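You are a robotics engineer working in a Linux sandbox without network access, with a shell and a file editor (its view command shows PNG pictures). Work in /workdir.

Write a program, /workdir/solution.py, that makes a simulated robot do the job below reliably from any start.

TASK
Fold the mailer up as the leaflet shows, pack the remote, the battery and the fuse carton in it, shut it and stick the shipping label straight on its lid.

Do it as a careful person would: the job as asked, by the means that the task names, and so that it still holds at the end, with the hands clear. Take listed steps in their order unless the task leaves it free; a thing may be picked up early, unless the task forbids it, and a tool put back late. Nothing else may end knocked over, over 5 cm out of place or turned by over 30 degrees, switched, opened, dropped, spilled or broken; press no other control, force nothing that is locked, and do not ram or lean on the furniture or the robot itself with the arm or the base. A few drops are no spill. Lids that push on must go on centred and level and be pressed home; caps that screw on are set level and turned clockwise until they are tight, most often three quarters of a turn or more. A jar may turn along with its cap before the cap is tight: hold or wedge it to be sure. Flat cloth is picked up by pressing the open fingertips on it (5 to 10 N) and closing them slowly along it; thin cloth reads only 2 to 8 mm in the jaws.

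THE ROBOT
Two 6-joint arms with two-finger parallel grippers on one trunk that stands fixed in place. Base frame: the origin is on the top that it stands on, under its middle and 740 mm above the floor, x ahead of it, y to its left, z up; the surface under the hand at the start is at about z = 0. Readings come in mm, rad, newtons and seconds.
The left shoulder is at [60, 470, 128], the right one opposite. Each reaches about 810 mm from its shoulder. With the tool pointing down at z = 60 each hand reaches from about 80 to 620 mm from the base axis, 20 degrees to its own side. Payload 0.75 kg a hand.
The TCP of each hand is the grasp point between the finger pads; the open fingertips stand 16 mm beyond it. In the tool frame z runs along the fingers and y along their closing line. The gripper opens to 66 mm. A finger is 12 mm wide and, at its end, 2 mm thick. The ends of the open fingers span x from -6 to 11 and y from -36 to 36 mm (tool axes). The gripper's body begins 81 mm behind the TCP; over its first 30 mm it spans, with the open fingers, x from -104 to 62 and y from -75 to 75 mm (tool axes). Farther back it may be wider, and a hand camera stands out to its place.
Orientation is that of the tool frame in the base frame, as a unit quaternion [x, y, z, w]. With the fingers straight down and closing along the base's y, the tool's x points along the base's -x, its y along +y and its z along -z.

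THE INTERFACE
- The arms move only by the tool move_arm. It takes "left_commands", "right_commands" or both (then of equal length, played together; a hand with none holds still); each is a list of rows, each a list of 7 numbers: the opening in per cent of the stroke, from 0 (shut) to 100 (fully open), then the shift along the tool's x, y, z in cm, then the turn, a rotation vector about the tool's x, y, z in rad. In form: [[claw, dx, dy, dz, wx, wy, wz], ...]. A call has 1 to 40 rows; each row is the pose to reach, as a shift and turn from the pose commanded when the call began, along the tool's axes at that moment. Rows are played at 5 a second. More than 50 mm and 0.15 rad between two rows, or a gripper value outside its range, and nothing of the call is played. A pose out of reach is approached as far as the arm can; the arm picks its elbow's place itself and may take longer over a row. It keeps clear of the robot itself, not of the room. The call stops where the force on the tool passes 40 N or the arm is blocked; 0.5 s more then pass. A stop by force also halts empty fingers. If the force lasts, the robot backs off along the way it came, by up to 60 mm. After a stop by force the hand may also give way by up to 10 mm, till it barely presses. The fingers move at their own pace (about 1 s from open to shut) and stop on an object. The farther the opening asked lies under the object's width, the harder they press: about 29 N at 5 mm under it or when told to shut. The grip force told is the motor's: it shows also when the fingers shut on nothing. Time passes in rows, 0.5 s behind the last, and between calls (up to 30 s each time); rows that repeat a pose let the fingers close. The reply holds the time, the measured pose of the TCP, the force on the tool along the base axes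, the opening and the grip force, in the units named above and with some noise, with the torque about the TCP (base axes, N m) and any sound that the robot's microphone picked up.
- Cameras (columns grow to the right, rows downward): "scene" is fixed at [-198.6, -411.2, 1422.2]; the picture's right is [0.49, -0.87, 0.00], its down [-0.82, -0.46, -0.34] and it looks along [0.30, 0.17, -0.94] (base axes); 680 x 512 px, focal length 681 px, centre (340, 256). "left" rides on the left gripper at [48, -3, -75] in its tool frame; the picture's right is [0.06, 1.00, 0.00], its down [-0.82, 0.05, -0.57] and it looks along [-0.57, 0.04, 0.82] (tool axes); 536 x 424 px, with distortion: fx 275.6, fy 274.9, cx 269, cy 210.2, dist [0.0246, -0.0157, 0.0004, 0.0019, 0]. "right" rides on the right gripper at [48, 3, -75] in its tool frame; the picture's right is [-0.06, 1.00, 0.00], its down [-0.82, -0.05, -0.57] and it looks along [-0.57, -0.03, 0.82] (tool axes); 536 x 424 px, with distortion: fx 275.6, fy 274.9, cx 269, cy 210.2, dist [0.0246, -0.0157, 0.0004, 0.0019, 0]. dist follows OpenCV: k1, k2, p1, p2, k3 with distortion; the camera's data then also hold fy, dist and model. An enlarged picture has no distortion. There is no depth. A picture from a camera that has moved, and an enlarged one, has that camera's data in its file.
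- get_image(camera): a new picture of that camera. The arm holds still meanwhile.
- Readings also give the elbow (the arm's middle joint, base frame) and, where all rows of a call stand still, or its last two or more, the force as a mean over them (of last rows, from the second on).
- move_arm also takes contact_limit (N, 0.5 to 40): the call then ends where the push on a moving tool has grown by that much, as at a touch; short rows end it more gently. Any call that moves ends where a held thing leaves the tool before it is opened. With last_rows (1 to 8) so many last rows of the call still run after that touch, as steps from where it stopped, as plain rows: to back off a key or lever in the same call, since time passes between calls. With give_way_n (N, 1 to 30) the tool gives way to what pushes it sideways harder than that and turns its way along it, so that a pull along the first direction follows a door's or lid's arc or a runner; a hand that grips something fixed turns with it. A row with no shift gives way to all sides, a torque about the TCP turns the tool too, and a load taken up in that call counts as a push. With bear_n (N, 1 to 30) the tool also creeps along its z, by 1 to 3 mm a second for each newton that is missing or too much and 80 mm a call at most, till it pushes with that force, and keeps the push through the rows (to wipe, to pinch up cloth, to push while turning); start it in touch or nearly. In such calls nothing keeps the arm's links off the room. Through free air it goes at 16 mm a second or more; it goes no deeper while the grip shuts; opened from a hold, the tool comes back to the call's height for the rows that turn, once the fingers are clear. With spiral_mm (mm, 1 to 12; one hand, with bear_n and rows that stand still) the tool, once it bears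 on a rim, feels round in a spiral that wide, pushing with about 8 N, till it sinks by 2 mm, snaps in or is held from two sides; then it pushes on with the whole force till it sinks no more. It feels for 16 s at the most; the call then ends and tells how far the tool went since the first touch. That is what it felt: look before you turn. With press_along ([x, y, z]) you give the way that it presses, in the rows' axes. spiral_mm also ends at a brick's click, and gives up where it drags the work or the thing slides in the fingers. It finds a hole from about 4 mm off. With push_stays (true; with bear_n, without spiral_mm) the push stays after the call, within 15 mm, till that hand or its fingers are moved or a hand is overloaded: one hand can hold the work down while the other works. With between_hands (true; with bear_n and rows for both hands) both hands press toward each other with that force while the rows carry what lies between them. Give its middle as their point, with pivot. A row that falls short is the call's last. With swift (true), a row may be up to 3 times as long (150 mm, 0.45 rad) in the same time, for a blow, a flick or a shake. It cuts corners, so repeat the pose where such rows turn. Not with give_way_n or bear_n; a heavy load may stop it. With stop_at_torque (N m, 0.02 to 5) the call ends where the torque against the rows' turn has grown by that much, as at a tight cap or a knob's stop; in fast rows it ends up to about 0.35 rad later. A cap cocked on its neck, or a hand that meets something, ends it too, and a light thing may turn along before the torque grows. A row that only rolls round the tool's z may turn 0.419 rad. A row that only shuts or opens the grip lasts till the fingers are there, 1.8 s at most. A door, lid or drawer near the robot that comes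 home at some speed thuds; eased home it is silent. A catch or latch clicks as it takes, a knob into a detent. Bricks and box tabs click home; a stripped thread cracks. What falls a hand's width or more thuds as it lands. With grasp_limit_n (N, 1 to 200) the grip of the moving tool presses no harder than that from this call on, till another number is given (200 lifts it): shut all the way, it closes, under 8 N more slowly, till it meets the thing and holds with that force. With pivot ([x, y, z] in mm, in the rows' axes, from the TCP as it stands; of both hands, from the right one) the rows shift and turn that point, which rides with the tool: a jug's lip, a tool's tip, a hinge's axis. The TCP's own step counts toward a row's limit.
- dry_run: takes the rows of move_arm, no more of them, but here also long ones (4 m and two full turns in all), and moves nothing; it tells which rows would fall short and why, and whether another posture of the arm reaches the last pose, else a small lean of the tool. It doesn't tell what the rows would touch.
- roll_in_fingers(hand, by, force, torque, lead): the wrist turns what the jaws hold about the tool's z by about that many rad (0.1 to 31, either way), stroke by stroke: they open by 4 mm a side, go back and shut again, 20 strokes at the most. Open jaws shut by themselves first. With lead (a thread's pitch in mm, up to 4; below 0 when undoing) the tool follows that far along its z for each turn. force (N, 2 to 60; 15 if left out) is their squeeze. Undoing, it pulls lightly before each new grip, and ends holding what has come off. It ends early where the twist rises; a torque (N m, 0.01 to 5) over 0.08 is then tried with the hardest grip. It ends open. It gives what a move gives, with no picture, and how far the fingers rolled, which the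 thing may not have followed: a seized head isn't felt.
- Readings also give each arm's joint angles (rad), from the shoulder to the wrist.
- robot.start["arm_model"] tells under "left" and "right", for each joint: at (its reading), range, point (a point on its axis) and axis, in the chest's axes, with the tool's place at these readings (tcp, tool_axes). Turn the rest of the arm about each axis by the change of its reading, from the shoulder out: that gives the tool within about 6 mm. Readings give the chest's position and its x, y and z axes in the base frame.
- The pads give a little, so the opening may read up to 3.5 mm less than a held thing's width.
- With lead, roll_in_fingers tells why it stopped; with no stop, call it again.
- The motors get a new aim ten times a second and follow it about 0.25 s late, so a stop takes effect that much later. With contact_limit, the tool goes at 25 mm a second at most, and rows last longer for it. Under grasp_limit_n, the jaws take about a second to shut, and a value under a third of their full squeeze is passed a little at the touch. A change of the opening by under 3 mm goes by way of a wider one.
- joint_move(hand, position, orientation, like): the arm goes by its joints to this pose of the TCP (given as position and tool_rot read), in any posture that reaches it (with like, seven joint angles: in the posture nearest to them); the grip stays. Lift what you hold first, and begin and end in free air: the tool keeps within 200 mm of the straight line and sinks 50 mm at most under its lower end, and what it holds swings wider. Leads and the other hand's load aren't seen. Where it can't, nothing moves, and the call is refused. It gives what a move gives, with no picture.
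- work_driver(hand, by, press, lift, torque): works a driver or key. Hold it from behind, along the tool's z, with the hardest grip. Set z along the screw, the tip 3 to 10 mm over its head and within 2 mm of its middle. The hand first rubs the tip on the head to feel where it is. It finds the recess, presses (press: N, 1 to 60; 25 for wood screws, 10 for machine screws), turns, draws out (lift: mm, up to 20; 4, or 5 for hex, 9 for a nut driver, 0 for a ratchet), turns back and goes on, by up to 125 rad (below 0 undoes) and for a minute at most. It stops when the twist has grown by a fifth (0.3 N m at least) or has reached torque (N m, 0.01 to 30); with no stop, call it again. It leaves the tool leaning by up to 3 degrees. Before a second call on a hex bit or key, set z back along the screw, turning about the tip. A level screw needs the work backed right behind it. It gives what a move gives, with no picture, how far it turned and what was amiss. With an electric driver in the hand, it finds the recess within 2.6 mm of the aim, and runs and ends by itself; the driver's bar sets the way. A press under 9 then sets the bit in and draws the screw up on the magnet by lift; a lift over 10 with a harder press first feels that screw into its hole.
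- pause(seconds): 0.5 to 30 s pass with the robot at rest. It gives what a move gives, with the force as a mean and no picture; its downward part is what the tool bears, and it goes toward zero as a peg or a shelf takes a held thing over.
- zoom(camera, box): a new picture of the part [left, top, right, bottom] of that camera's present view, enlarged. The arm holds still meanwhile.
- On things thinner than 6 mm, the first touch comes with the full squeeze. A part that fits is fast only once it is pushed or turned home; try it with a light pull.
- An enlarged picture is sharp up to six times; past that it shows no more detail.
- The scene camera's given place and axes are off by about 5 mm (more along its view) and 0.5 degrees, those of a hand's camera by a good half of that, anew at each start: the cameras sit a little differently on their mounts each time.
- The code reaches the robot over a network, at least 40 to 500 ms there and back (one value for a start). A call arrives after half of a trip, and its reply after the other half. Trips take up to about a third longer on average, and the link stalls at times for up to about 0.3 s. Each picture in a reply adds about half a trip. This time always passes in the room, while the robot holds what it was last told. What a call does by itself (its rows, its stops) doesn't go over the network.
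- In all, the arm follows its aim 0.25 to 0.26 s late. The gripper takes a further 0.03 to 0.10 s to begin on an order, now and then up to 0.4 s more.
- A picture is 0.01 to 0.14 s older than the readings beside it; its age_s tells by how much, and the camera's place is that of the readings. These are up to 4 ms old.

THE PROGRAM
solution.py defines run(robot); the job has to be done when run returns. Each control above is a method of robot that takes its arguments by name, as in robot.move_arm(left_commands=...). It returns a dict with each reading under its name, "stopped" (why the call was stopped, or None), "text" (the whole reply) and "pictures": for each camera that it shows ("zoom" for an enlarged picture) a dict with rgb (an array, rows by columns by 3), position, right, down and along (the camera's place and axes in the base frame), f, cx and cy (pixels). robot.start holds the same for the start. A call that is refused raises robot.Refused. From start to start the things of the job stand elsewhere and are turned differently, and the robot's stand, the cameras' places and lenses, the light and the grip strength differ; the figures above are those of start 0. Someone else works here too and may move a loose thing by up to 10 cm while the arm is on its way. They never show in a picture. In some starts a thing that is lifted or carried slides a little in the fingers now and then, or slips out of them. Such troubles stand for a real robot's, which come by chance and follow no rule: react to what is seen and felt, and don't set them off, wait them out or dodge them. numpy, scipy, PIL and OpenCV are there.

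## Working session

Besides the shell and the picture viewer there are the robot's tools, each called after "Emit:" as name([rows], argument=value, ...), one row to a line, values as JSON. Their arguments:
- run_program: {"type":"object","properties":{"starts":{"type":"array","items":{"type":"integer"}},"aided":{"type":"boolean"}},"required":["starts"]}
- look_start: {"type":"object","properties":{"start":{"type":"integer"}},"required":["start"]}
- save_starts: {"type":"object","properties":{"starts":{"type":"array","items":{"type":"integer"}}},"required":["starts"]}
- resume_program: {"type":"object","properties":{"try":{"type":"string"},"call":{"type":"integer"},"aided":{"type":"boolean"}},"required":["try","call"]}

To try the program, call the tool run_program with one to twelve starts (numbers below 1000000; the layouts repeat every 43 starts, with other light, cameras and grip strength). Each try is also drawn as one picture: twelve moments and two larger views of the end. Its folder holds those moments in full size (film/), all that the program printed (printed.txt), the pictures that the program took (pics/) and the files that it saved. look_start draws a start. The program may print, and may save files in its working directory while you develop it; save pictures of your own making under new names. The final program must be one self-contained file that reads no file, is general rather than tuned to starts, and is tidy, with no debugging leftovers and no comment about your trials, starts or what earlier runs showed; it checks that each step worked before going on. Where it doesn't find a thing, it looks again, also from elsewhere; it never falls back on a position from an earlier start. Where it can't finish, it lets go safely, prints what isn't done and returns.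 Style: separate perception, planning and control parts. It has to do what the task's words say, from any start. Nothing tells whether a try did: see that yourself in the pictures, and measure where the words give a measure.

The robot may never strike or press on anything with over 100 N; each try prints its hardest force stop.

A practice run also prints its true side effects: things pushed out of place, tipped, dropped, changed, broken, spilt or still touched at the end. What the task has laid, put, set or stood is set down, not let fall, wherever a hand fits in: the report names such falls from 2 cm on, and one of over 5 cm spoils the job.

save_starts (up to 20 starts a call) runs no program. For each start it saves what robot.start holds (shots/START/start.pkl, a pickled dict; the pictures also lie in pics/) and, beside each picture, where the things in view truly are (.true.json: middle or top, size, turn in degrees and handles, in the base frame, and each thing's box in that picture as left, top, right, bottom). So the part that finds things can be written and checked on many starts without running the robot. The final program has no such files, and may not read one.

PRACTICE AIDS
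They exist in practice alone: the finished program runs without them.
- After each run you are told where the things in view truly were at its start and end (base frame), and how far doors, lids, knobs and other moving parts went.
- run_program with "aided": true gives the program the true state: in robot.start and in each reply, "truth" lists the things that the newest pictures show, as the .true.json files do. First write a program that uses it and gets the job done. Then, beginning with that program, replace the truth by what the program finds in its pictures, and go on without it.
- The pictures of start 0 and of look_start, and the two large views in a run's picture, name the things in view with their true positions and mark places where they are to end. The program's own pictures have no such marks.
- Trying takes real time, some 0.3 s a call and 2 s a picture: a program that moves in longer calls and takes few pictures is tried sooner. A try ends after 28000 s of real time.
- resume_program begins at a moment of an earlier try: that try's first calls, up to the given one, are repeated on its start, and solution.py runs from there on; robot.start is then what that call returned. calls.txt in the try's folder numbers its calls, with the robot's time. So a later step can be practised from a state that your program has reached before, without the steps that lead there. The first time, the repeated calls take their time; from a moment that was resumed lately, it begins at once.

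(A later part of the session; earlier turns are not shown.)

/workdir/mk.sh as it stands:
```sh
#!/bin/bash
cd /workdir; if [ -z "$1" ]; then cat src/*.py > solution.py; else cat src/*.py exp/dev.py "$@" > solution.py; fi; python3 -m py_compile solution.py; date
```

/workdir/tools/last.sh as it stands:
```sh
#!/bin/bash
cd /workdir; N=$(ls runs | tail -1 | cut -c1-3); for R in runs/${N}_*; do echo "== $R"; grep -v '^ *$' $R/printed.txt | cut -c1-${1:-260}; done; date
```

```bash
cd /workdir && cat exp/dev.py exp/b0.py exp/b1.py exp/b2.py exp/m.py
```

```text
import pickle, os, time, json
np.set_printoptions(precision=1,suppress=True,linewidth=200)
def axes(z,y=None,x=None):
    z=unit(z)
    if y is not None:
        x=unit(np.cross(y,z)); return np.c_[x,np.cross(z,x),z]
    y=unit(np.cross(z,x)); return np.c_[np.cross(y,z),y,z]
class Spy:
    def __init__(s,robot): s._r=robot; s.start=robot.start; s.Refused=robot.Refused; s.truth=robot.start.get('truth',[]); s.log=[]; s.n=0; s.rig=None
    def __getattr__(s,n):
        def f(**k):
            r=getattr(s._r,n)(**k); s.n+=1; s.truth=r.get('truth',s.truth)
            if n in('move_arm','pause'):
                extra=[l for l in r['text'].split('\n') if not l.startswith(('left_','right_','chest','time_s','left joints','right joints','stops so far'))]
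                if extra: print('   >>',s.n,extra)
                if s.rig: s.log.append((s.n,{a:b for a,b in r.items() if a not in('pictures','text')},{h:(inverse(h,s.rig[h].sent),s.rig[h].wanted.copy(),s.rig[h].lean.copy(),s.rig[h].bias.copy(),s.rig[h].aim.push,h+'_commands' in k) for h in HANDS}))
            return r
        return f
def tr(rig):
    o=''
    for t in sorted(rig.robot.truth,key=lambda t:t['name']):
        if t['name']=='mailer': o=f"M{[int(x) for x in t['centre']]} {t['yaw']:.0f} t{t['tilt']}"+o
        if 'now' in t and abs(t['now'])>.9: o+=' '+''.join(w[0] for w in t['name'].split()[1:])+f"={t['now']:.0f}"
    return o
def show(rig,M,tag,*hands):
    o=f'#{rig.robot.n} {tag}:'
    for h in hands:
        a=rig[h]; o+=f' {h[0]}{M.local(a.frame.p)} e{M.R.T@(a.frame.p-a.aim.frame.p)} F{(M.R.T@a.force).round().astype(int)} w{a.width:.0f}'
    print(o.replace('  ',' '),'|',tr(rig))
def snap(rig,M,c=(0,60,40),r=230):
    return rig.zoom(M(vec(*c)+np.array([[r,0,0],[-r,0,0],[0,r,0],[0,-r,0],[0,0,r/2]])))
def save(rig,name,**k):
    os.makedirs('/workdir/state',exist_ok=True)
    d=dict(rig.__dict__); d.pop('robot'); d['reply']={a:b for a,b in d['reply'].items() if a!='pictures'}
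    pickle.dump((d,rig.robot.n,k),open(f'/workdir/state/{name}.pkl','wb')); print('SAVED',name,'at call',rig.robot.n)
def load(robot,name):
    d,n,k=pickle.load(open(f'/workdir/state/{name}.pkl','rb')); robot.n=n
    rig=Rig.__new__(Rig); rig.__dict__.update(d); rig.robot=robot; robot.rig=rig; return rig,k
def run(robot):
    import sys,types
    mod=types.ModuleType('sol'); sys.modules['sol']=mod
    for n,c in list(globals().items()):
        if isinstance(c,type) and c.__module__==Spy.__module__ and c is not Spy: c.__module__='sol'; setattr(mod,n,c)
    spy=Spy(robot); t=time.time()
    try: main(spy)
    except AssertionError as e:
        import traceback; print('ASSERT',traceback.extract_tb(e.__traceback__)[-1].line[-60:])
    finally:
        pickle.dump(spy.log,open('log.pkl','wb')); print('real',round(time.time()-t),'s'); print('\n'*1990)
def fing(M,p,n,tilt,opening,flip=1):
    """lower (outer) finger's tip at p; hand leans toward n by tilt deg; closing line in the vertical plane of n"""
    n=unit(vec(*n[:2],0)); z=-n*np.sin(tilt*DEG)-UP*np.cos(tilt*DEG); lo=n*np.cos(tilt*DEG)-UP*np.sin(tilt*DEG)
    return M@Frame(vec(*p)-lo*(opening/2+1),axes(z,y=lo*flip))
def start_no(): return int(os.getcwd().split('start')[-1].split('_')[0].split('/')[0])
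def calib(robot):
    rig=Rig(robot); robot.rig=rig; rig.scene=View(robot.start['pictures']['scene'])
    for h in HANDS: rig[h].mount=rig[h].told_mount=(rig[h].tcp@Frame(TIP)).inverse()@View(robot.start['pictures'][h]).frame
    M=fit_blank(rig.scene,search_blank(rig.scene)[0],(8,4,3))
    views={h:[] for h in HANDS}
    for (u,v,z,lu,lv,a) in [(190,40,170,.0,0,0),(150,-30,100,.4,.5,.6),(130,40,90,.05,.1,.1),(160,130,120,.3,-.55,-.6),(190,20,100,.6,-.1,0)]:
        rig.move({h:Way(M@Frame((s*u,v,z),axes((-s*lu,lv,-1),x=(s*np.cos(a),-np.sin(a),0))),66) for h,s in(('left',-1),('right',1))},learn=.4)
        for h in HANDS: views[h].append(rig.look(h))
    S=[]
    for h in HANDS:
        rig[h].mount=fit_mount(views[h],rig[h].mount,66)
        for v in views[h]:
            l=locate_camera(v,M)
            if l: S.append((h,v.q,*l))
    mod,sh,e=fit_arms(S,{h:rig[h].mount for h in HANDS}); M=sh@M
    for h in HANDS: rig[h].model=mod[h]; rig[h].aim.frame=mod[h].frame(rig[h].wanted)
    print(len(S),e,M.p,M.yaw/DEG)
    both(rig,lambda s:H(M,s,(160,-60,70)),learn=.4)
    save(rig,f'cal{start_no()}',M=M); return rig,M
SIDE={'left':-1,'right':1}; L,R='left','right'
def H(M,s,p,out=10,fwd=0,roll=0,o=66,f=1,push=None):
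    """mirrored for side s. p: tip of finger f (1 outer,-1 inner,0 middle). hand leans outward by out, toward +v by fwd; roll about own axis (ccw from above for right hand)"""
    Rm=rot(vec(-fwd,s*out,0)*DEG)@rot_z(s*roll*DEG)@axes(-UP,x=(0,-1,0))
    p=vec(s*p[0],p[1],p[2])+Rm[:,1]*s*f*o/2
    return Way(M@Frame(p,Rm),o,None if push is None else M.R@vec(s*push[0],push[1],push[2]))
def both(rig,fn,hands=HANDS,**k): return rig.move({h:fn(SIDE[h]) for h in hands},**k)
def cs(a): return np.cos(a*DEG),np.sin(a*DEG)
def qs(rig): print('    q',(rig[L].q*JOINT_SIGNS[L]/DEG).round(),(rig[R].q/DEG).round())
def quick(robot):
    try: old,k=load(robot,f'cal{start_no()}')
    except FileNotFoundError: return calib(robot)
    robot.n=0; rig=Rig(robot); robot.rig=rig; rig.scene=old.scene
    for h in HANDS:
        for a in('model','mount','told_mount','bias'): setattr(rig[h],a,getattr(old[h],a))
        rig[h].aim.frame=rig[h].frame
    return rig,k['M']
def wait(rig,t):
    rig.move({})
    while t>0: rig.take(rig.robot.pause(seconds=min(t,30))); t-=30
def hold(rig,M,h,u,v,out=25,fwd=0,f=22):
    s=SIDE[h]; P=lambda z,push=None:H(M,s,(s*u,v,z),out,fwd,o=0,push=push)
    rig.move({h:P(15)},learn=.4); rig.move({h:[P(2.5),P(2.5,(0,0,-f/2)),P(2.5,(0,0,-f))]},speed=50)
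def arc(M,s,u0,v,a,r,off,t=10,o=66,f=1,push=0,z0=1.5,**k):
    c,n=cs(a); return H(M,s,(u0+r*c+off*n,v,z0+r*n-off*c),t,o=o,f=f,push=(-push*c,0,-push*n) if push else None,**k)
def unhold(rig,h,up=30):
    f=rig[h].aim.frame; rig.move({h:[Way(f),Way(f.shifted(UP*4)),Way(f.shifted(UP*up))]},speed=100)
def lift(rig,M,h,u0,v,r,top=55,F=11):
    s=SIDE[h]; o=OTHER[h]; down=rig[o].aim.push*UP; back=Way(None,None,down+M.R@(s*F*.4,0,0))
    rig.move({h:H(M,s,(u0+r+8,v,10))},learn=.4)
    rig.move({h:[H(M,s,(u0+r+6,v,0),push=(0,0,-5)),H(M,s,(u0+r,v,0),push=(0,0,-5)),H(M,s,(u0+r-1,v,0),push=(-F,0,-5))],o:[Way(None,None,down)]*2+[back]},speed=30); show(rig,M,'edge',h)
    rig.move({h:[arc(M,s,u0,v,a,r-1,1.3,push=F) for a in (1.5,5,*np.linspace(10,top,6))]},speed=45); show(rig,M,'lift',h)
    rig.move({h:arc(M,s,u0,v,top,r+12,1.3),o:Way(None,None,down)},speed=80)
def ang(rig,n):
    for t in rig.robot.truth:
        if t['name']=='mailer '+n: return t['now']
class Bench:
    """ways in the mailer's frame, given for the right hand and mirrored for the left"""
    def __init__(b,rig,M): b.rig,b.M=rig,M; b.angles={}
    def way(b,h,p,lean=(0,0),cam=-90,o=0,n=None,push=None):
        s=SIDE[h]; m=vec(s,1,1); Rm=hand_axes((s*lean[0],lean[1]),90-s*(90-cam)); p=vec(*p)*m
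        if n is not None: p=p-Rm[:,1]*np.sign(Rm[:2,1]@(vec(*n[:2])*m[:2]))*o/2
        return Way(b.M@Frame(p,Rm),o,None if push is None else b.M.R@(vec(*push)*m))
    def mv(b,h,w,**k):
        ok=b.rig.move({h:w},**k); assert ok
    def sh(b,t,*h): show(b.rig,b.M,t,*h)
    def hold(b,h,u,v,lean=(25,0),cam=-90,f=22,z=20):
        P=lambda z,push=None:b.way(h,(u,v,z),lean,cam,push=push)
        b.mv(h,[P(z),P(15)],learn=.4); b.mv(h,[P(2.5),P(2.5,(0,0,-f/2)),P(2.5,(0,0,-f))],speed=50)
    def swing(b,h,P0,n,a,r,off,lean,cam,o=66,push=0,side=(0,0)):
        c,s=cs(a); n=vec(*n,0); rad=n*c+UP*s
        return b.way(h,vec(*P0,1.5)+rad*r+off*(n*s-UP*c),n[:2]*lean+side,cam,o,n,-push*rad if push else None)
    def lift(b,h,P0,n,r,cam,top=55,F=11,lean=lambda a:10,gap=6,z=20,t=0,side=(0,0)):
        rig=b.rig; o=OTHER[h]; down=rig[o].aim.push*UP; n3=vec(*n,0)
        W=lambda r,z,push=None:b.way(h,vec(*P0,z)+n3*r,n3[:2]*10+side,cam,66,n,push)
        b.mv(h,[W(r+gap,z),W(r+gap,10)],learn=.4)
        last=W(r-1,0,-F*n3-5*UP)
        rig.move({h:[W(r+gap,0,-5*UP),W(r,0,-5*UP),last],o:[Way(None,None,down)]*2+[Way(None,None,down-.4*last.push*(1,1,0))]},speed=30); b.sh('edge',h)
        b.mv(h,[b.swing(h,P0,n,a,r-1,1.3,lean(a),cam,push=F,side=side) for a in (1.5,5,*np.linspace(10,top,int(top/9)))],speed=45); b.sh('lift',h)
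        if t: wait(rig,t)
        rig.move({h:b.swing(h,P0,n,top,r+gap,1.3,lean(top),cam,side=side),o:Way(None,None,down)},speed=80); b.sh('let',h)
DRY=False
def now(b,n,guess):
    if DRY: return guess
    a=ang(b.rig,n)
    if a is None: snap(b.rig,b.M); a=ang(b.rig,n)
    return guess if a is None else a
DRY=False
NAMES={'front':'front wall','back':'back wall','lid':'lid','tuck':'tuck flap'}
for s_,w_ in((1,'right'),(-1,'left')):
    for k_,n_ in(('outer','outer wall'),('rim','wall top'),('inner','inner wall'),('back ear','back ear'),('front ear','front ear'),('wing','lid wing')): NAMES[k_,s_]=w_+' '+n_
def truth_pose(rig):
    for t in rig.robot.truth:
        if t['name']=='mailer': return on_table(*t['centre'][:2],t['yaw']*DEG)
def track(b,guess={}):
    b.angles.update(guess)
    if DRY: return
    for k in range(2):
        T=truth_pose(b.rig)
        if T is not None: b.M=T@b.off
        for n,w in NAMES.items():
            if ang(b.rig,w) is not None: b.angles[n]=ang(b.rig,w)
        if T is not None and all(ang(b.rig,NAMES[n]) is not None for n in guess): break
        if k==0: snap(b.rig,b.M)
def on(name,pt,angles,push=(0,0,0)):
    F=panel_frames(angles)[name]; return F(pt),F.R@vec(*push)
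def hold(b,h,u,v,lean,cam,o=0,f=25,z=20):
    P=lambda z,push=None:b.way(h,(u,v,z),lean,cam,o,push=push)
    b.mv(h,[P(z),P(15)],learn=.4); b.mv(h,[P(2.5),P(2.5,(0,0,-f/2)),P(2.5,(0,0,-f))],speed=50)
def work(b,h,ways,share=.5,**k):
    o=OTHER[h]; down=b.rig[o].aim.push*UP
    ok=b.rig.move({h:ways,o:[Way(None,None,down-(0 if w.push is None else share*w.push*(1,1,0))) for w in ways]},**k); assert ok
def lift(b,h,name,hinge,pt,n,cam,top,N,T,side=(0,0),gap=6,t=0):
    n=unit(vec(*n,0)); e=vec(*pt,0); lean=n[:2]*10+side
    W=lambda p,push=None:b.way(h,p,lean,cam,66,n,push)
    b.mv(h,[W(e+n*gap+UP*20),W(e+n*gap+UP*10)],learn=.4)
    work(b,h,[W(e+n*gap,-5*UP),W(e,-5*UP),W(e-n,-N*n-5*UP)],.4,speed=30); b.sh('edge',h)
    r=np.linalg.norm(on(name,e,{hinge:60})[0]-e)
    work(b,h,[W(*on(name,e-n+UP*.2,{hinge:a},-N*n+UP*T*min(1,a/12))) for a in (100/r,350/r,*np.linspace(10,top,int(top/9)))],.4,speed=50); b.sh('lift',h)
    if t: wait(b.rig,t)
    work(b,h,[W(on(name,e+n*14,{hinge:top})[0])],speed=80)
def slide(b,x,y,yaw,f=7):
    rig=b.rig; A=b.M; B=on_table(x,y,yaw*DEG)
    P=lambda h,z,push=None:b.way(h,(140,0,z),(10,0),-90,0,push=push)
    rig.move({h:[P(h,40),P(h,15)] for h in HANDS},learn=.4)
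    rig.move({h:[P(h,2.5),P(h,2.5,(0,0,-f))] for h in HANDS},speed=50)
    W={}
    for h in HANDS:
        loc=A.inverse()@rig[h].aim.frame; d=unit((B@loc).p-(A@loc).p)
        W[h]=[Way(A.toward(B,k)@loc,0,d*f*.4-UP*f) for k in(.02,.5,1)]+[Way(B@loc,0,-UP*f)]
    rig.move(W,speed=60); b.M=B; b.sh('slid',L,R)
    rig.move({h:[P(h,2.5),P(h,40)] for h in HANDS}); track(b)
def front_wall(b,top):
    rig=b.rig
    rig.move({R:[b.way(R,(150,-80,90),(15,0),-45,66),b.way(R,(50,-136,50),(0,-10),0,66,(0,-1))],L:[b.way(L,(80,20,60),(20,22)),b.way(L,(0,20,50),(20,28))]})
    hold(b,L,-50,25,(20,28),-90,f=27)
    lift(b,R,'front','front',(50,-129.5),(0,-1),0,55,17,4.5)
    track(b,{'front':22}); assert b.angles['front']>10
    def A(a,T=0,o=66):
        p,f=on('front',(50,-115,0),{'front':a},(0,0,T)); return b.way(R,p,(0,-22),0,o,(0,-1),f)
    b.mv(R,[b.way(R,(50,-138,z),(0,-22),0,66,(0,-1)) for z in (55,6)]); b.angles['front']=0
    work(b,R,[A(6)]+[A(x,min(5.5,x/10),np.interp(x,(60,100),(66,36))) for x in np.linspace(25,top,8)],speed=80); b.sh('over',R); wait(rig,3)
    work(b,R,[A(x,0,40) for x in np.linspace(top-20,75,4)])
    b.mv(R,b.way(R,(50,-80,100),(0,-22),0,40,(0,-1))); track(b,{'front':88}); b.sh('rest',R)
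def keep(b,tag): save(b.rig,f'{tag}{start_no()}',b={k:v for k,v in b.__dict__.items() if k!='rig'})
def again(robot,tag):
    rig,k=load(robot,f'{tag}{start_no()}'); b=Bench(rig,None); b.__dict__.update(k['b']); return b
def fresh(robot):
    rig,M=quick(robot); b=Bench(rig,M); b.var=(start_no()-22)//43; b.off=on_table(288,51,-89*DEG).inverse()@M; return b
def back_wall(b,top):
    rig=b.rig; unhold(rig,L,20); n=(.34,.94); fw=b.angles['front']
    def G(a,o,r=48):
        F=Frame((0,59,1.5),rot_x(-a*DEG)); p=F(on('front',(45,-59-r,1.5),{'front':fw})[0]-F.p)
        return b.way(R,p,(8,fw-90+a),0,o,push=(0,0,min(a/6,2.3)))
    rig.move({R:[G(0,40,90),G(0,40)],L:b.way(L,(60,100,25),(30,5),-90)})
    hold(b,L,60,100,(30,5),-90,f=20)
    b.mv(R,G(0,0)); b.angles['front']=0; b.mv(R,[G(a,0) for a in (10,20,30,42)],speed=80); b.sh('up',R); wait(rig,2)
    b.mv(R,[G(30,0),Way(G(20,0).frame)]); b.sh('down',R); unhold(rig,L,40)
    b.mv(L,b.way(L,(205,30,70),(20,0),0,66))
    b.mv(R,[Way(G(a,0).frame) for a in (10,0)],speed=60); hold(b,L,205,10,(20,0),0,66); b.mv(R,G(0,40)); b.mv(R,G(0,40,100))
    track(b,{'back':18,'front':85}); b.sh('let'); assert b.angles['back']>8
    def A(a,T=0):
        p,f=on(('wing',1),(100,215,0),{'back':a},(0,0,T)); return b.way(R,p,(22,18),-20,66,n,f)
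    rig.move({R:[b.way(R,(110,200,100),(22,10),-20,66,n)]+[b.way(R,(110,245,z),(22,18),-20,66,n) for z in (80,15)]})
    b.angles['back']=0
    work(b,R,[A(8)]+[A(x,min(2,x/25)) for x in np.linspace(25,top,10)],speed=120); b.sh('over',R); snap(rig,b.M); wait(rig,3)
    work(b,R,[A(x) for x in np.linspace(top-15,75,4)])
    b.mv(R,b.way(R,(185,102,190),(22,18),-20,66,n)); track(b,{'back':85}); b.sh('rest',R); assert b.angles['back']>60; unhold(rig,L,100)
def ear(b,h,e,top):
    rig=b.rig; name=('back ear' if e>0 else 'front ear'); wall=name.split()[0]; s=SIDE[h]
    def A(a,T=0,r=None,z=24):
        p,f=on((name,1),(95+(r or np.interp(a,(0,60),(50,42))),e*(59+z),-4),{(name,1):a,wall:b.angles[wall]},(0,0,T)); return b.way(h,p,(46,4),-90,0,None,f)
    b.mv(h,[A(10,0,70,88),A(-24,0,70,88),A(-24,0,56,70),A(-24,0,54)],learn=.3); b.angles[name,s]=top
    work(b,h,[A(x,2.3*(x>10)) for x in np.linspace(0,top,9)],speed=70); b.sh('ear',h); wait(rig,3)
    work(b,h,[A(x) for x in np.linspace(top-20,65,4)]+[A(50,0,65,40),A(40,0,75,88)],speed=100); track(b,{(name,s):80}); b.sh('rest')
def ears(b,h,top):
    rig=b.rig; o=OTHER[h]
    rig.move({h:[b.way(h,(225,-10,130),(25,4),-90,0),b.way(h,(170,0,100),(46,4),-90,0)],o:[b.way(o,(190,-20,100),(25,-5),90,0),b.way(o,(20,-8,100),(8,-5),90,0)]})
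    hold(b,o,8,-6,(8,-5),90,z=60)
    for e in (1,-1): ear(b,h,e,top)
    unhold(rig,o,90); b.mv(o,b.way(o,(200,-20,110),(25,-5),90,0))

def side(b,h,N=9):
    rig=b.rig; o=OTHER[h]; s=SIDE[h]; O,T,I=('outer',1),('rim',1),('inner',1)
    rig.move({h:b.way(h,(250,0,100),(10,0),90,66,(1,0)),o:[b.way(o,(190,-20,100),(25,-5),90,0),b.way(o,(45,-8,100),(8,-5),90,0)]})
    hold(b,o,45,-5,(8,-5),90,z=60)
    lift(b,h,I,O,(244.5,0),(1,0),90,40,N,1.5,t=1); track(b,{('outer',s):15,('rim',s):0,('inner',s):0}); b.sh('let')
    E=on(('inner',s),(s*245,0,0),b.angles)[0]*(s,1,1); assert E[2]>15
    def A(a,c,T_=0,o=66,lean=22,f=1,r=228,v=0):
        p,n=on(I,(r,v,0),{O:a,T:c/2,I:c/2},(0,0,T_)); return b.way(h,p,(lean,-8),90,o,(f,0),n)
    b.mv(h,[b.way(h,(E[0]+8,0,z),(20,0),90,66,(1,0)) for z in (105,max(E[2]-18,5))]); b.angles['outer',s]=0
    work(b,h,[A(x,5,1.4*(x>25)) for x in np.linspace((E[2]-18)/2.4,90,7)],speed=100); b.sh('up',h); rig.look(h)
    work(b,h,[A(90,x,3,40,22) for x in (20,45,70,95,110)],speed=80); b.sh('over',h); wait(rig,2); snap(rig,b.M)
    work(b,h,[A(90,x,0,40,22) for x in (90,60)]+[A(80,50,0,40),A(60,45,0,50),A(45,40,0,66)]); track(b,{('outer',s):50,('rim',s):30,('inner',s):30}); b.sh('rest',h); snap(rig,b.M)
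O,T,I=('outer',1),('rim',1),('inner',1)
def S(b,h,a,c,T_=0,o=66,lean=22,f=1,r=228,v=0):
    p,n=on(I,(r,v,0),{O:a,T:c/2,I:c/2},(0,0,T_)); return b.way(h,p,(lean,-8*min(1,a/45)),90,o,(f,0),n)
def prelift(b,h):
    rig=b.rig; o=OTHER[h]; s=SIDE[h]; fw=b.angles['front']
    G=lambda a,z,op,f=0:b.way(o,on('front',(26,-59-50,1.5),{'front':a})[0]+UP*z,(8,0),0,op,push=(0,0,-f))
    rig.move({o:[b.way(o,(150,-70,110),(15,0),20,40),G(fw,55,40),G(fw,0,40)],h:[b.way(h,(256,-25,z),(20,0),90,66,(1,0)) for z in (100,40,8)]})
    b.mv(o,G(90,0,25)); b.mv(o,G(90,0,0)); b.mv(o,G(90,30,0),speed=60); b.sh('held',o)
    b.mv(h,S(b,h,4,0,r=238,v=-25),speed=60)
    rig.move({o:[G(90,15,0),G(90,0,0,6),G(90,0,0,7)],h:[S(b,h,a,5,t,r=r,v=-25) for a,t,r in((15,1,234),(30,1.5,230),(45,1.5,228),(60,1.5,228))]},speed=70); b.sh('bent',o,h); wait(rig,1)
    rig.move({o:G(90,0,0),h:[S(b,h,40,0),S(b,h,20,0,r=240)]}); b.mv(o,G(90,0,30)); b.mv(o,G(90,55,30)); track(b,{('outer',s):18,('rim',s):0,('inner',s):0}); b.sh('let')
def roll(b,h):
    rig=b.rig; o=OTHER[h]; s=SIDE[h]
    def P(f,u,z,lean,op,fu=0,fz=0): return b.way(h,(u,-2,z),(lean,-9),88,op,(f,0),(fu,0,fz))
    b.mv(o,b.way(o,(50,-8,100),(8,-5),90,0)); hold(b,o,50,-5,(8,-5),90,z=60); b.angles['outer',s]=0
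    work(b,h,[S(b,h,x,5,1.4,r=r) for x,r in ((30,230),(45,226),(60,222),(75,220))]+[P(1,98,121,22,40,-2),P(1,78,116,22,34,-3,-1),P(1,61,106,22,34,-3,-3),P(1,53,90,22,30,-2,-4),P(1,52,80,22,30,-1,-4)],speed=90); b.sh('over',h)
    work(b,h,[P(1,52,80,22,20,-1,-4),P(1,52,80,20,8,-1,-4),P(-1,46,84,10,8,-1,-4)]+[P(-1,50,94,6,op,-1,-3) for op in (8,18,28,38,48,58,66)],speed=80); b.sh('wide',h)
    work(b,h,[P(-1,52,80,20,66,0,-4),P(-1,54,78,19,56,0,-4)],speed=60); b.sh('astride',h); rig.look(h)
    unhold(rig,o,6); b.mv(o,[b.way(o,(75,-8,85),(12,-5),90,0),b.way(o,(130,-20,110),(15,-5),90,0)]); b.sh('alone',h)
    N=lambda a,r=58:b.way(o,on('front',(65,-59-r,0),{'front':a})[0],(15,0),10,50,(0,-1))
    b.mv(o,[N(75,100),N(68),N(92)],speed=100); b.sh('front',o); b.mv(o,[N(78),N(80,100)],speed=100); b.sh('front',o)
    B=lambda a,r=156,u=100:b.way(o,on(('wing',1),(u,59+r,0),{'back':a})[0],(22,10),-20,66,(.34,.94))
    b.mv(o,[B(100,200,150),B(62,200,125),B(60)]); b.angles['back']=90; b.mv(o,[B(75),B(92)],speed=60); b.sh('back',o); keep(b,'alone')
    for w in ([(50,70,18,52),(52,62,13,48),(54,54,8,45)],[(58,48,4,41),(63,42,0,36)],[(69,37,-2,30),(76,34,-4,23)],[(82,32,-6,17),(88,31,-7,12)]):
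        b.mv(h,[P(-1,*x,0,-4) for x in w],speed=50); b.sh(f'c',h)
    snap(rig,b.M,(0,0,40),160); rig.look(h)
    b.mv(h,Way(None,0)); b.sh('pinch',h); wait(rig,1); b.mv(h,Way(None,45)); b.sh('open',h); rig.look(h)
    unhold(rig,h,80); b.mv(h,b.way(h,(200,-20,110),(15,-5),90,66)); snap(rig,b.M,(0,0,40),160); b.sh('end')
def main(robot):
    b=again(robot,'ears'); prelift(b,L); roll(b,L); keep(b,'half')
```

```bash
cd /workdir && sed -i 's/\[B(100,200,150),B(62,200,125),B(60)\]/[B(100,215,175),B(58,215,165),B(56,175,135),B(60,156,106)]/; s/B=lambda a,r=156,u=100/B=lambda a,r=156,u=106/' exp/b2.py && ./mk.sh exp/b[012].py exp/m.py && cat tools/dry.py && python3 tools/dry.py 65 2>&1 | grep -v '^$' | tail -60
```

```text
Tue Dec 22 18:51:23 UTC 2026
"""plays solution.py on a perfect robot; reports clearances and joint limits per call"""
import sys,os,pickle,numpy as np
start=int(sys.argv[1]); os.makedirs(f'/tmp/dry/start{start}',exist_ok=True)
src=open('/workdir/solution.py').read(); os.chdir(f'/tmp/dry/start{start}')
G={'__name__':'sol0'}; exec(compile(src,'solution.py','exec',optimize=1),G); globals().update({k:v for k,v in G.items() if k[0]!='_'})
class Fake:
    class Refused(Exception): pass
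    def __init__(s):
        s.start=pickle.load(open(f'/workdir/shots/{start%43}/start.pkl','rb')); s.t=0
    def reply(s):
        r=dict(s.start); r['stopped']=None; r['text']='time_s'
        for h in HANDS:
            F=forward(h,RIG[0][h].wanted); r[h+'_position']=F.p; r[h+'_tool_rot']=Rotation.from_matrix(F.R).as_quat(); r[h+'_width']=RIG[0][h].aim.opening
        return r
    def move_arm(s,**k): s.t+=len(k['left_commands'])/5+.8; return s.reply()
    def pause(s,seconds): s.t+=seconds; return s.reply()
RIG=[None]; trace=[]; fake=Fake(); BENCH=[None]
oc=Arm.command
def command(a,w):
    r=oc(a,w); trace.append((a.hand,w,a.wanted)); return r
Arm.command=command
om=Rig.move
def move(rig,ways,**k):
    RIG[0]=rig; trace.clear(); r=om(rig,ways,**k); o=''
    P={h:[(w,q) for hh,w,q in trace if hh==h] for h in HANDS}
    g=min(gap_between(hand_parts(a.frame,a.opening),hand_parts(b.frame,b.opening)) for (a,_),(b,_) in zip(*P.values()))
    if g<15: o+=f' HANDS {g:.0f}'
    for h in ways:
        Q=np.array([q for _,q in P[h]])
        for j in range(6):
            if Q[:,j].min()<JOINT_LOW[j]+.08 or Q[:,j].max()>JOINT_HIGH[j]: o+=f' {h[0]}q{j} {Q[:,j].min():.2f}..{Q[:,j].max():.2f}'
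        if len(Q)>1 and np.abs(np.diff(Q,axis=0)).max()>.35: o+=f' {h[0]}jump {np.abs(np.diff(Q,axis=0)).max():.2f}'
        z=min(w.frame(s.points)[:,2].min() for w,_ in P[h] for s in GRIPPER)
        if z<20: o+=f' {h[0]}low {z:.0f}'
        b=BENCH[0]
        if b:
            fr=panel_frames(b.angles)
            for n in PANELS:
                if np.allclose(fr[n].R,np.eye(3)): continue
                g=min(gap_between(hand_parts(w.frame,w.opening),[(b.M@fr[n],PANEL_SOLIDS[n])]) for w,_ in P[h])
                if g<4: o+=f' {h[0]}:{n} {g:.0f}'
    if o:
        import traceback; fs=[f for f in traceback.extract_stack() if f.filename=='solution.py']; f=[f for f in fs if f.name not in('mv','both')][-1]
        print(f'#{rig.robot.n} {f.name}: {src.splitlines()[f.lineno-1].strip()[:50]} ->',o)
    return r
Rig.move=move
ob=Bench.__init__
def bi(b,*a): ob(b,*a); BENCH[0]=b
Bench.__init__=bi
Rig.look=Rig.zoom=lambda *a,**k:None
G['show']=G['save']=lambda *a,**k:None; G['DRY']=True
import builtins; G['print']=lambda *a:builtins.print(*a) if str(a[0]).strip() else None
G['run'](fake); print('sim time',round(fake.t))
#75 prelift: b.mv(o,G(90,0,25)); b.mv(o,G(90,0,0)); b.mv(o,G(90 ->  r:front -3
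#83 prelift: rig.move({o:G(90,0,0),h:[S(b,h,40,0),S(b,h,20,0,r= ->  r:front -3
#88 work: ok=b.rig.move({h:ways,o:[Way(None,None,down-(0 if  ->  HANDS 10
#93 roll: b.mv(o,[N(75,100),N(68),N(92)],speed=100); b.sh('f ->  r:front -1
#94 roll: b.mv(o,[N(75,100),N(68),N(92)],speed=100); b.sh('f ->  r:front 1
#96 roll: b.mv(o,[B(100,215,175),B(58,215,165),B(56,175,135) ->  r:lid -3 r:tuck -4 r:('wing', 1) -3
#97 roll: b.mv(h,[P(-1,*x,0,-4) for x in w],speed=50); b.sh( ->  l:('back ear', -1) 2 l:('front ear', -1) 4
#98 roll: b.mv(h,[P(-1,*x,0,-4) for x in w],speed=50); b.sh( ->  l:('back ear', -1) 1 l:('front ear', -1) 1
#99 roll: b.mv(h,[P(-1,*x,0,-4) for x in w],speed=50); b.sh( ->  l:('back ear', -1) 0 l:('front ear', -1) -2
#100 roll: b.mv(h,[P(-1,*x,0,-4) for x in w],speed=50); b.sh( ->  l:('back ear', -1) -0 l:('front ear', -1) -3
#101 roll: b.mv(h,Way(None,0)); b.sh('pinch',h); wait(rig,1); ->  l:('back ear', -1) -1 l:('front ear', -1) -3
real 2 s
sim time 71
```

Emit:
resume_program(try="020_start65", call=73, aided=true)

```text
start 65: the program ran to its end; ended at 243 s after 28 calls; force stops 0; side effects: return mailer right dust is still touched; return mailer left side is still touched; return mailer left inner is still touched; picture: runs/024_start65/film.png
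truly, at the start (base frame, mm): mailer middle [288.0, 51.0, 2.0], turned -89.0 degrees; remote middle [536.0, 276.0, 8.0], turned 75.0 degrees; mailer inside top [292.0, 51.0, 3.0], turned -89.0 degrees; battery middle [314.0, 396.0, 8.0], turned -126.0 degrees; fuse carton middle [160.0, 280.0, 8.0], turned -49.0 degrees; shipping label middle [275.0, -359.0, 75.0], turned -71.0 degrees; mailer right back ear middle [384.0, -69.0, 2.0], turned to 0.0 degrees (shut 90.0, open 0.0); mailer right outer wall middle [291.0, -83.0, 2.0], turned to -0.0 degrees (shut 90.0, open 0.0); mailer back wall middle [383.0, 53.0, 2.0], turned to -0.0 degrees (shut 90.0, open 0.0); mailer right wall top middle [292.0, -122.0, 2.0], turned to 0.0 degrees (shut 90.0, open 0.0); mailer right lid wing middle [478.0, -59.0, 2.0], turned to 0.0 degrees (shut 90.0, open 0.0); mailer right inner wall middle [293.0, -160.0, 2.0], turned to 0.0 degrees (shut 90.0, open 0.0); mailer lid middle [476.0, 55.0, 2.0], turned to -0.0 degrees (shut 90.0, open 0.0); mailer right front ear middle [198.0, -72.0, 2.0], turned to -0.0 degrees (shut 90.0, open 0.0); mailer front wall middle [194.0, 49.0, 2.0], turned to 0.0 degrees (shut 90.0, open 0.0); mailer left back ear middle [379.0, 174.0, 2.0], turned to 0.0 degrees (shut 90.0, open 0.0)
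truly, at the end (base frame, mm): mailer middle [249.0, 36.0, 2.0], turned -92.0 degrees; remote middle [536.0, 276.0, 8.0], turned 75.0 degrees; mailer inside top [253.0, 36.0, 3.0], turned -92.0 degrees; battery middle [314.0, 396.0, 8.0], turned -126.0 degrees; fuse carton middle [160.0, 280.0, 8.0], turned -49.0 degrees; shipping label middle [275.0, -359.0, 75.0], turned -71.0 degrees; mailer left inner wall middle [252.0, 128.0, 39.0], turned to 103.2 degrees (shut 90.0, open 0.0); mailer left outer wall middle [252.0, 134.0, 37.0], turned to 90.0 degrees (shut 90.0, open 0.0); mailer left front ear middle [216.0, 133.0, 38.0], turned to 89.6 degrees (shut 90.0, open 0.0); mailer left wall top middle [252.0, 131.0, 73.0], turned to 77.0 degrees (shut 90.0, open 0.0); mailer left back ear middle [285.0, 130.0, 36.0], turned to 89.6 degrees (shut 90.0, open 0.0); mailer right lid wing middle [298.0, -79.0, 130.0], turned to 6.7 degrees (shut 90.0, open 0.0); mailer tuck flap middle [301.0, 34.0, 219.0], turned to -1.0 degrees (shut 90.0, open 0.0); mailer front wall middle [186.0, 39.0, 37.0], turned to 83.5 degrees (shut 90.0, open 0.0); mailer left lid wing middle [315.0, 147.0, 130.0], turned to -12.3 degrees (shut 90.0, open 0.0); mailer lid middle [305.0, 34.0, 130.0], turned to 3.0 degrees (shut 90.0, open 0.0)
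truly, parts that move: mailer right back ear turns from 90 (shut) to 0 (open) degrees: 0 at the start, -1.1 to 0 on the way, -1.1 at the end; mailer right outer wall turns from 90 (shut) to 0 (open) degrees: -0 at the start, -0 to -0 on the way, 0 at the end; mailer back wall turns from 90 (shut) to 0 (open) degrees: -0 at the start, -0 to 85.6 on the way, 85.6 at the end; mailer right wall top turns from 90 (shut) to 0 (open) degrees: 0 at the start, 0 to 0.1 on the way, 0.1 at the end; mailer right lid wing turns from 90 (shut) to 0 (open) degrees: 0 at the start, 0 to 6.7 on the way, 6.7 at the end; mailer right inner wall turns from 90 (shut) to 0 (open) degrees: 0 at the start, 0 to 0 on the way, -0 at the end; mailer lid turns from 90 (shut) to 0 (open) degrees: -0 at the start, -0 to 3 on the way, 3 at the end; mailer right front ear turns from 90 (shut) to 0 (open) degrees: -0 at the start, -0 to 79.2 on the way, 79.1 at the end
fe=90 liw=46 llw=-12 low=90 lwt=78 rlw=6 tf=-1
#99 c: l[-81.9 -3.8 39.3] e[-0.9 -1.1 -2.6] F[-5 -2 0] w39 | M[242, 41, 2] -97 t0 bw=85 fw=84 lbe=90 lfe=90 liw=57 low=90 lwt=83 l=2 rlw=6 tf=-1
#100 c: l[-87.1 -4.  32.5] e[ 0.4 -1.6 -2.3] F[-5 -3 1] w23 | M[243, 38, 2] -97 t0 bw=86 fw=84 lbe=90 lfe=90 liw=78 low=90 lwt=86 l=1 rlw=6 tf=-1
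   >> 101 ['stopped in row 2 (left hand): the held thing left the tool; the commanded pose is now the measured one']
ASSERT ok=b.rig.move({h:w},**k); assert ok
real 194 s
```

```bash
cd /workdir && tools/last.sh | head -50; ls runs/024_start65/pics | tail; tail -12 runs/024_start65/calls.txt | cut -c1-300
```

```text
== runs/024_start65
#77 held: r[ 26.3 -58.9 76.3] e[ 0.3 0.1 -5.2] F[ 1 0 -4] w2 | M[249, 41, 14] -91 t11 bw=67 fw=79 lbe=86 lfe=81 rfe=79
#79 bent: r[ 27.6 -60.5 52.3] e[ 1.6 -1.5 0.8] F[1 0 8] w2 l[-129.3 -26.6 126.9] e[ 0.4 -0.8 -0.8] F[-5 -1 -3] w66 | M[249, 40, 2] -91 t0 bw=67 fw=89 lbe=86 lfe=86 liw=8 llw=-12 low=54 lwt=10 rfe=79
#84 let: | M[250, 41, 2] -91 t0 bw=67 fw=82 lbe=86 lfe=81 liw=1 llw=-12 low=26 lwt=3 rfe=79
#88 over: l[-37.7 -0.9 84.1] e[ 0.4 1. -1.6] F[1 2 7] w30 | M[250, 40, 2] -91 t0 bw=67 fw=80 lbe=101 lfe=95 liw=26 low=91 lwt=60 rbe=-1 rfe=79
#89 wide: l[-82.7 -3.6 87.9] e[ 0.1 -0.7 -2.5] F[6 2 1] w66 | M[250, 40, 2] -91 t0 bw=67 fw=80 lbe=86 lfe=88 liw=25 low=82 lwt=59 rbe=-1 rfe=79
#90 astride: l[-82.  -2.6 68. ] e[-1.5 -0.3 -0.8] F[-3 -2 2] w56 | M[250, 40, 2] -91 t0 bw=67 fw=80 lbe=89 lfe=88 liw=36 low=82 lwt=61 rbe=-1 rfe=79
#93 alone: l[-81.6 -2.7 68.1] e[-1.1 -0.5 -0.7] F[-1 -1 1] w56 | M[250, 40, 2] -91 t0 bw=66 fw=80 lbe=89 lfe=88 liw=36 llw=-12 low=82 lwt=61 rfe=79
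#94 front: r[ 61.6 -36.6 59.3] e[ 0.7 -2.8 -1.4] F[ 6 -4 -2] w50 | M[251, 40, 2] -90 t0 bw=66 fw=88 lbe=90 lfe=89 liw=36 llw=-12 low=82 lwt=61 rfe=79
#95 front: r[ 60.4 -54.7 97.9] e[-0.4 -1.5 -2.9] F[ 0 0 -5] w50 | M[251, 40, 2] -90 t0 bw=66 fw=84 lbe=90 lfe=88 liw=36 llw=-12 low=82 lwt=61 rfe=79
#97 back: r[ 97.1 24.9 164.7] e[ 0.5 0. -2.2] F[-6 6 2] w66 | M[242, 43, 2] -97 t0 fw=83 lbe=89 lfe=89 liw=35 llw=-12 low=85 lwt=59 l=2 rlw=6 tf=-1
SAVED alone65 at call 97
#98 c: l[-77.3 -2.2 48. ] e[-1.1 0.3 -2.8] F[-5 -2 3] w45 | M[241, 39, 2] -97 t0 bw=84 fw=83 lbe=90 lfe=90 liw=46 llw=-12 low=90 lwt=78 rlw=6 tf=-1
#99 c: l[-81.9 -3.8 39.3] e[-0.9 -1.1 -2.6] F[-5 -2 0] w39 | M[242, 41, 2] -97 t0 bw=85 fw=84 lbe=90 lfe=90 liw=57 low=90 lwt=83 l=2 rlw=6 tf=-1
#100 c: l[-87.1 -4.  32.5] e[ 0.4 -1.6 -2.3] F[-5 -3 1] w23 | M[243, 38, 2] -97 t0 bw=86 fw=84 lbe=90 lfe=90 liw=78 low=90 lwt=86 l=1 rlw=6 tf=-1
   >> 101 ['stopped in row 2 (left hand): the held thing left the tool; the commanded pose is now the measured one']
ASSERT ok=b.rig.move({h:w},**k); assert ok
real 194 s
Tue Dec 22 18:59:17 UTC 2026
098_zoom.json
098_zoom.png
119_left.json
119_left.png
90 218.3 s move_arm
91 218.5 s get_image
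92 220.0 s move_arm
93 222.2 s move_arm
94 226.9 s move_arm
95 228.9 s move_arm
96 233.1 s move_arm
97 235.8 s move_arm
98 237.6 s move_arm
99 239.7 s move_arm
100 241.4 s move_arm
101 243.1 s move_arm
```

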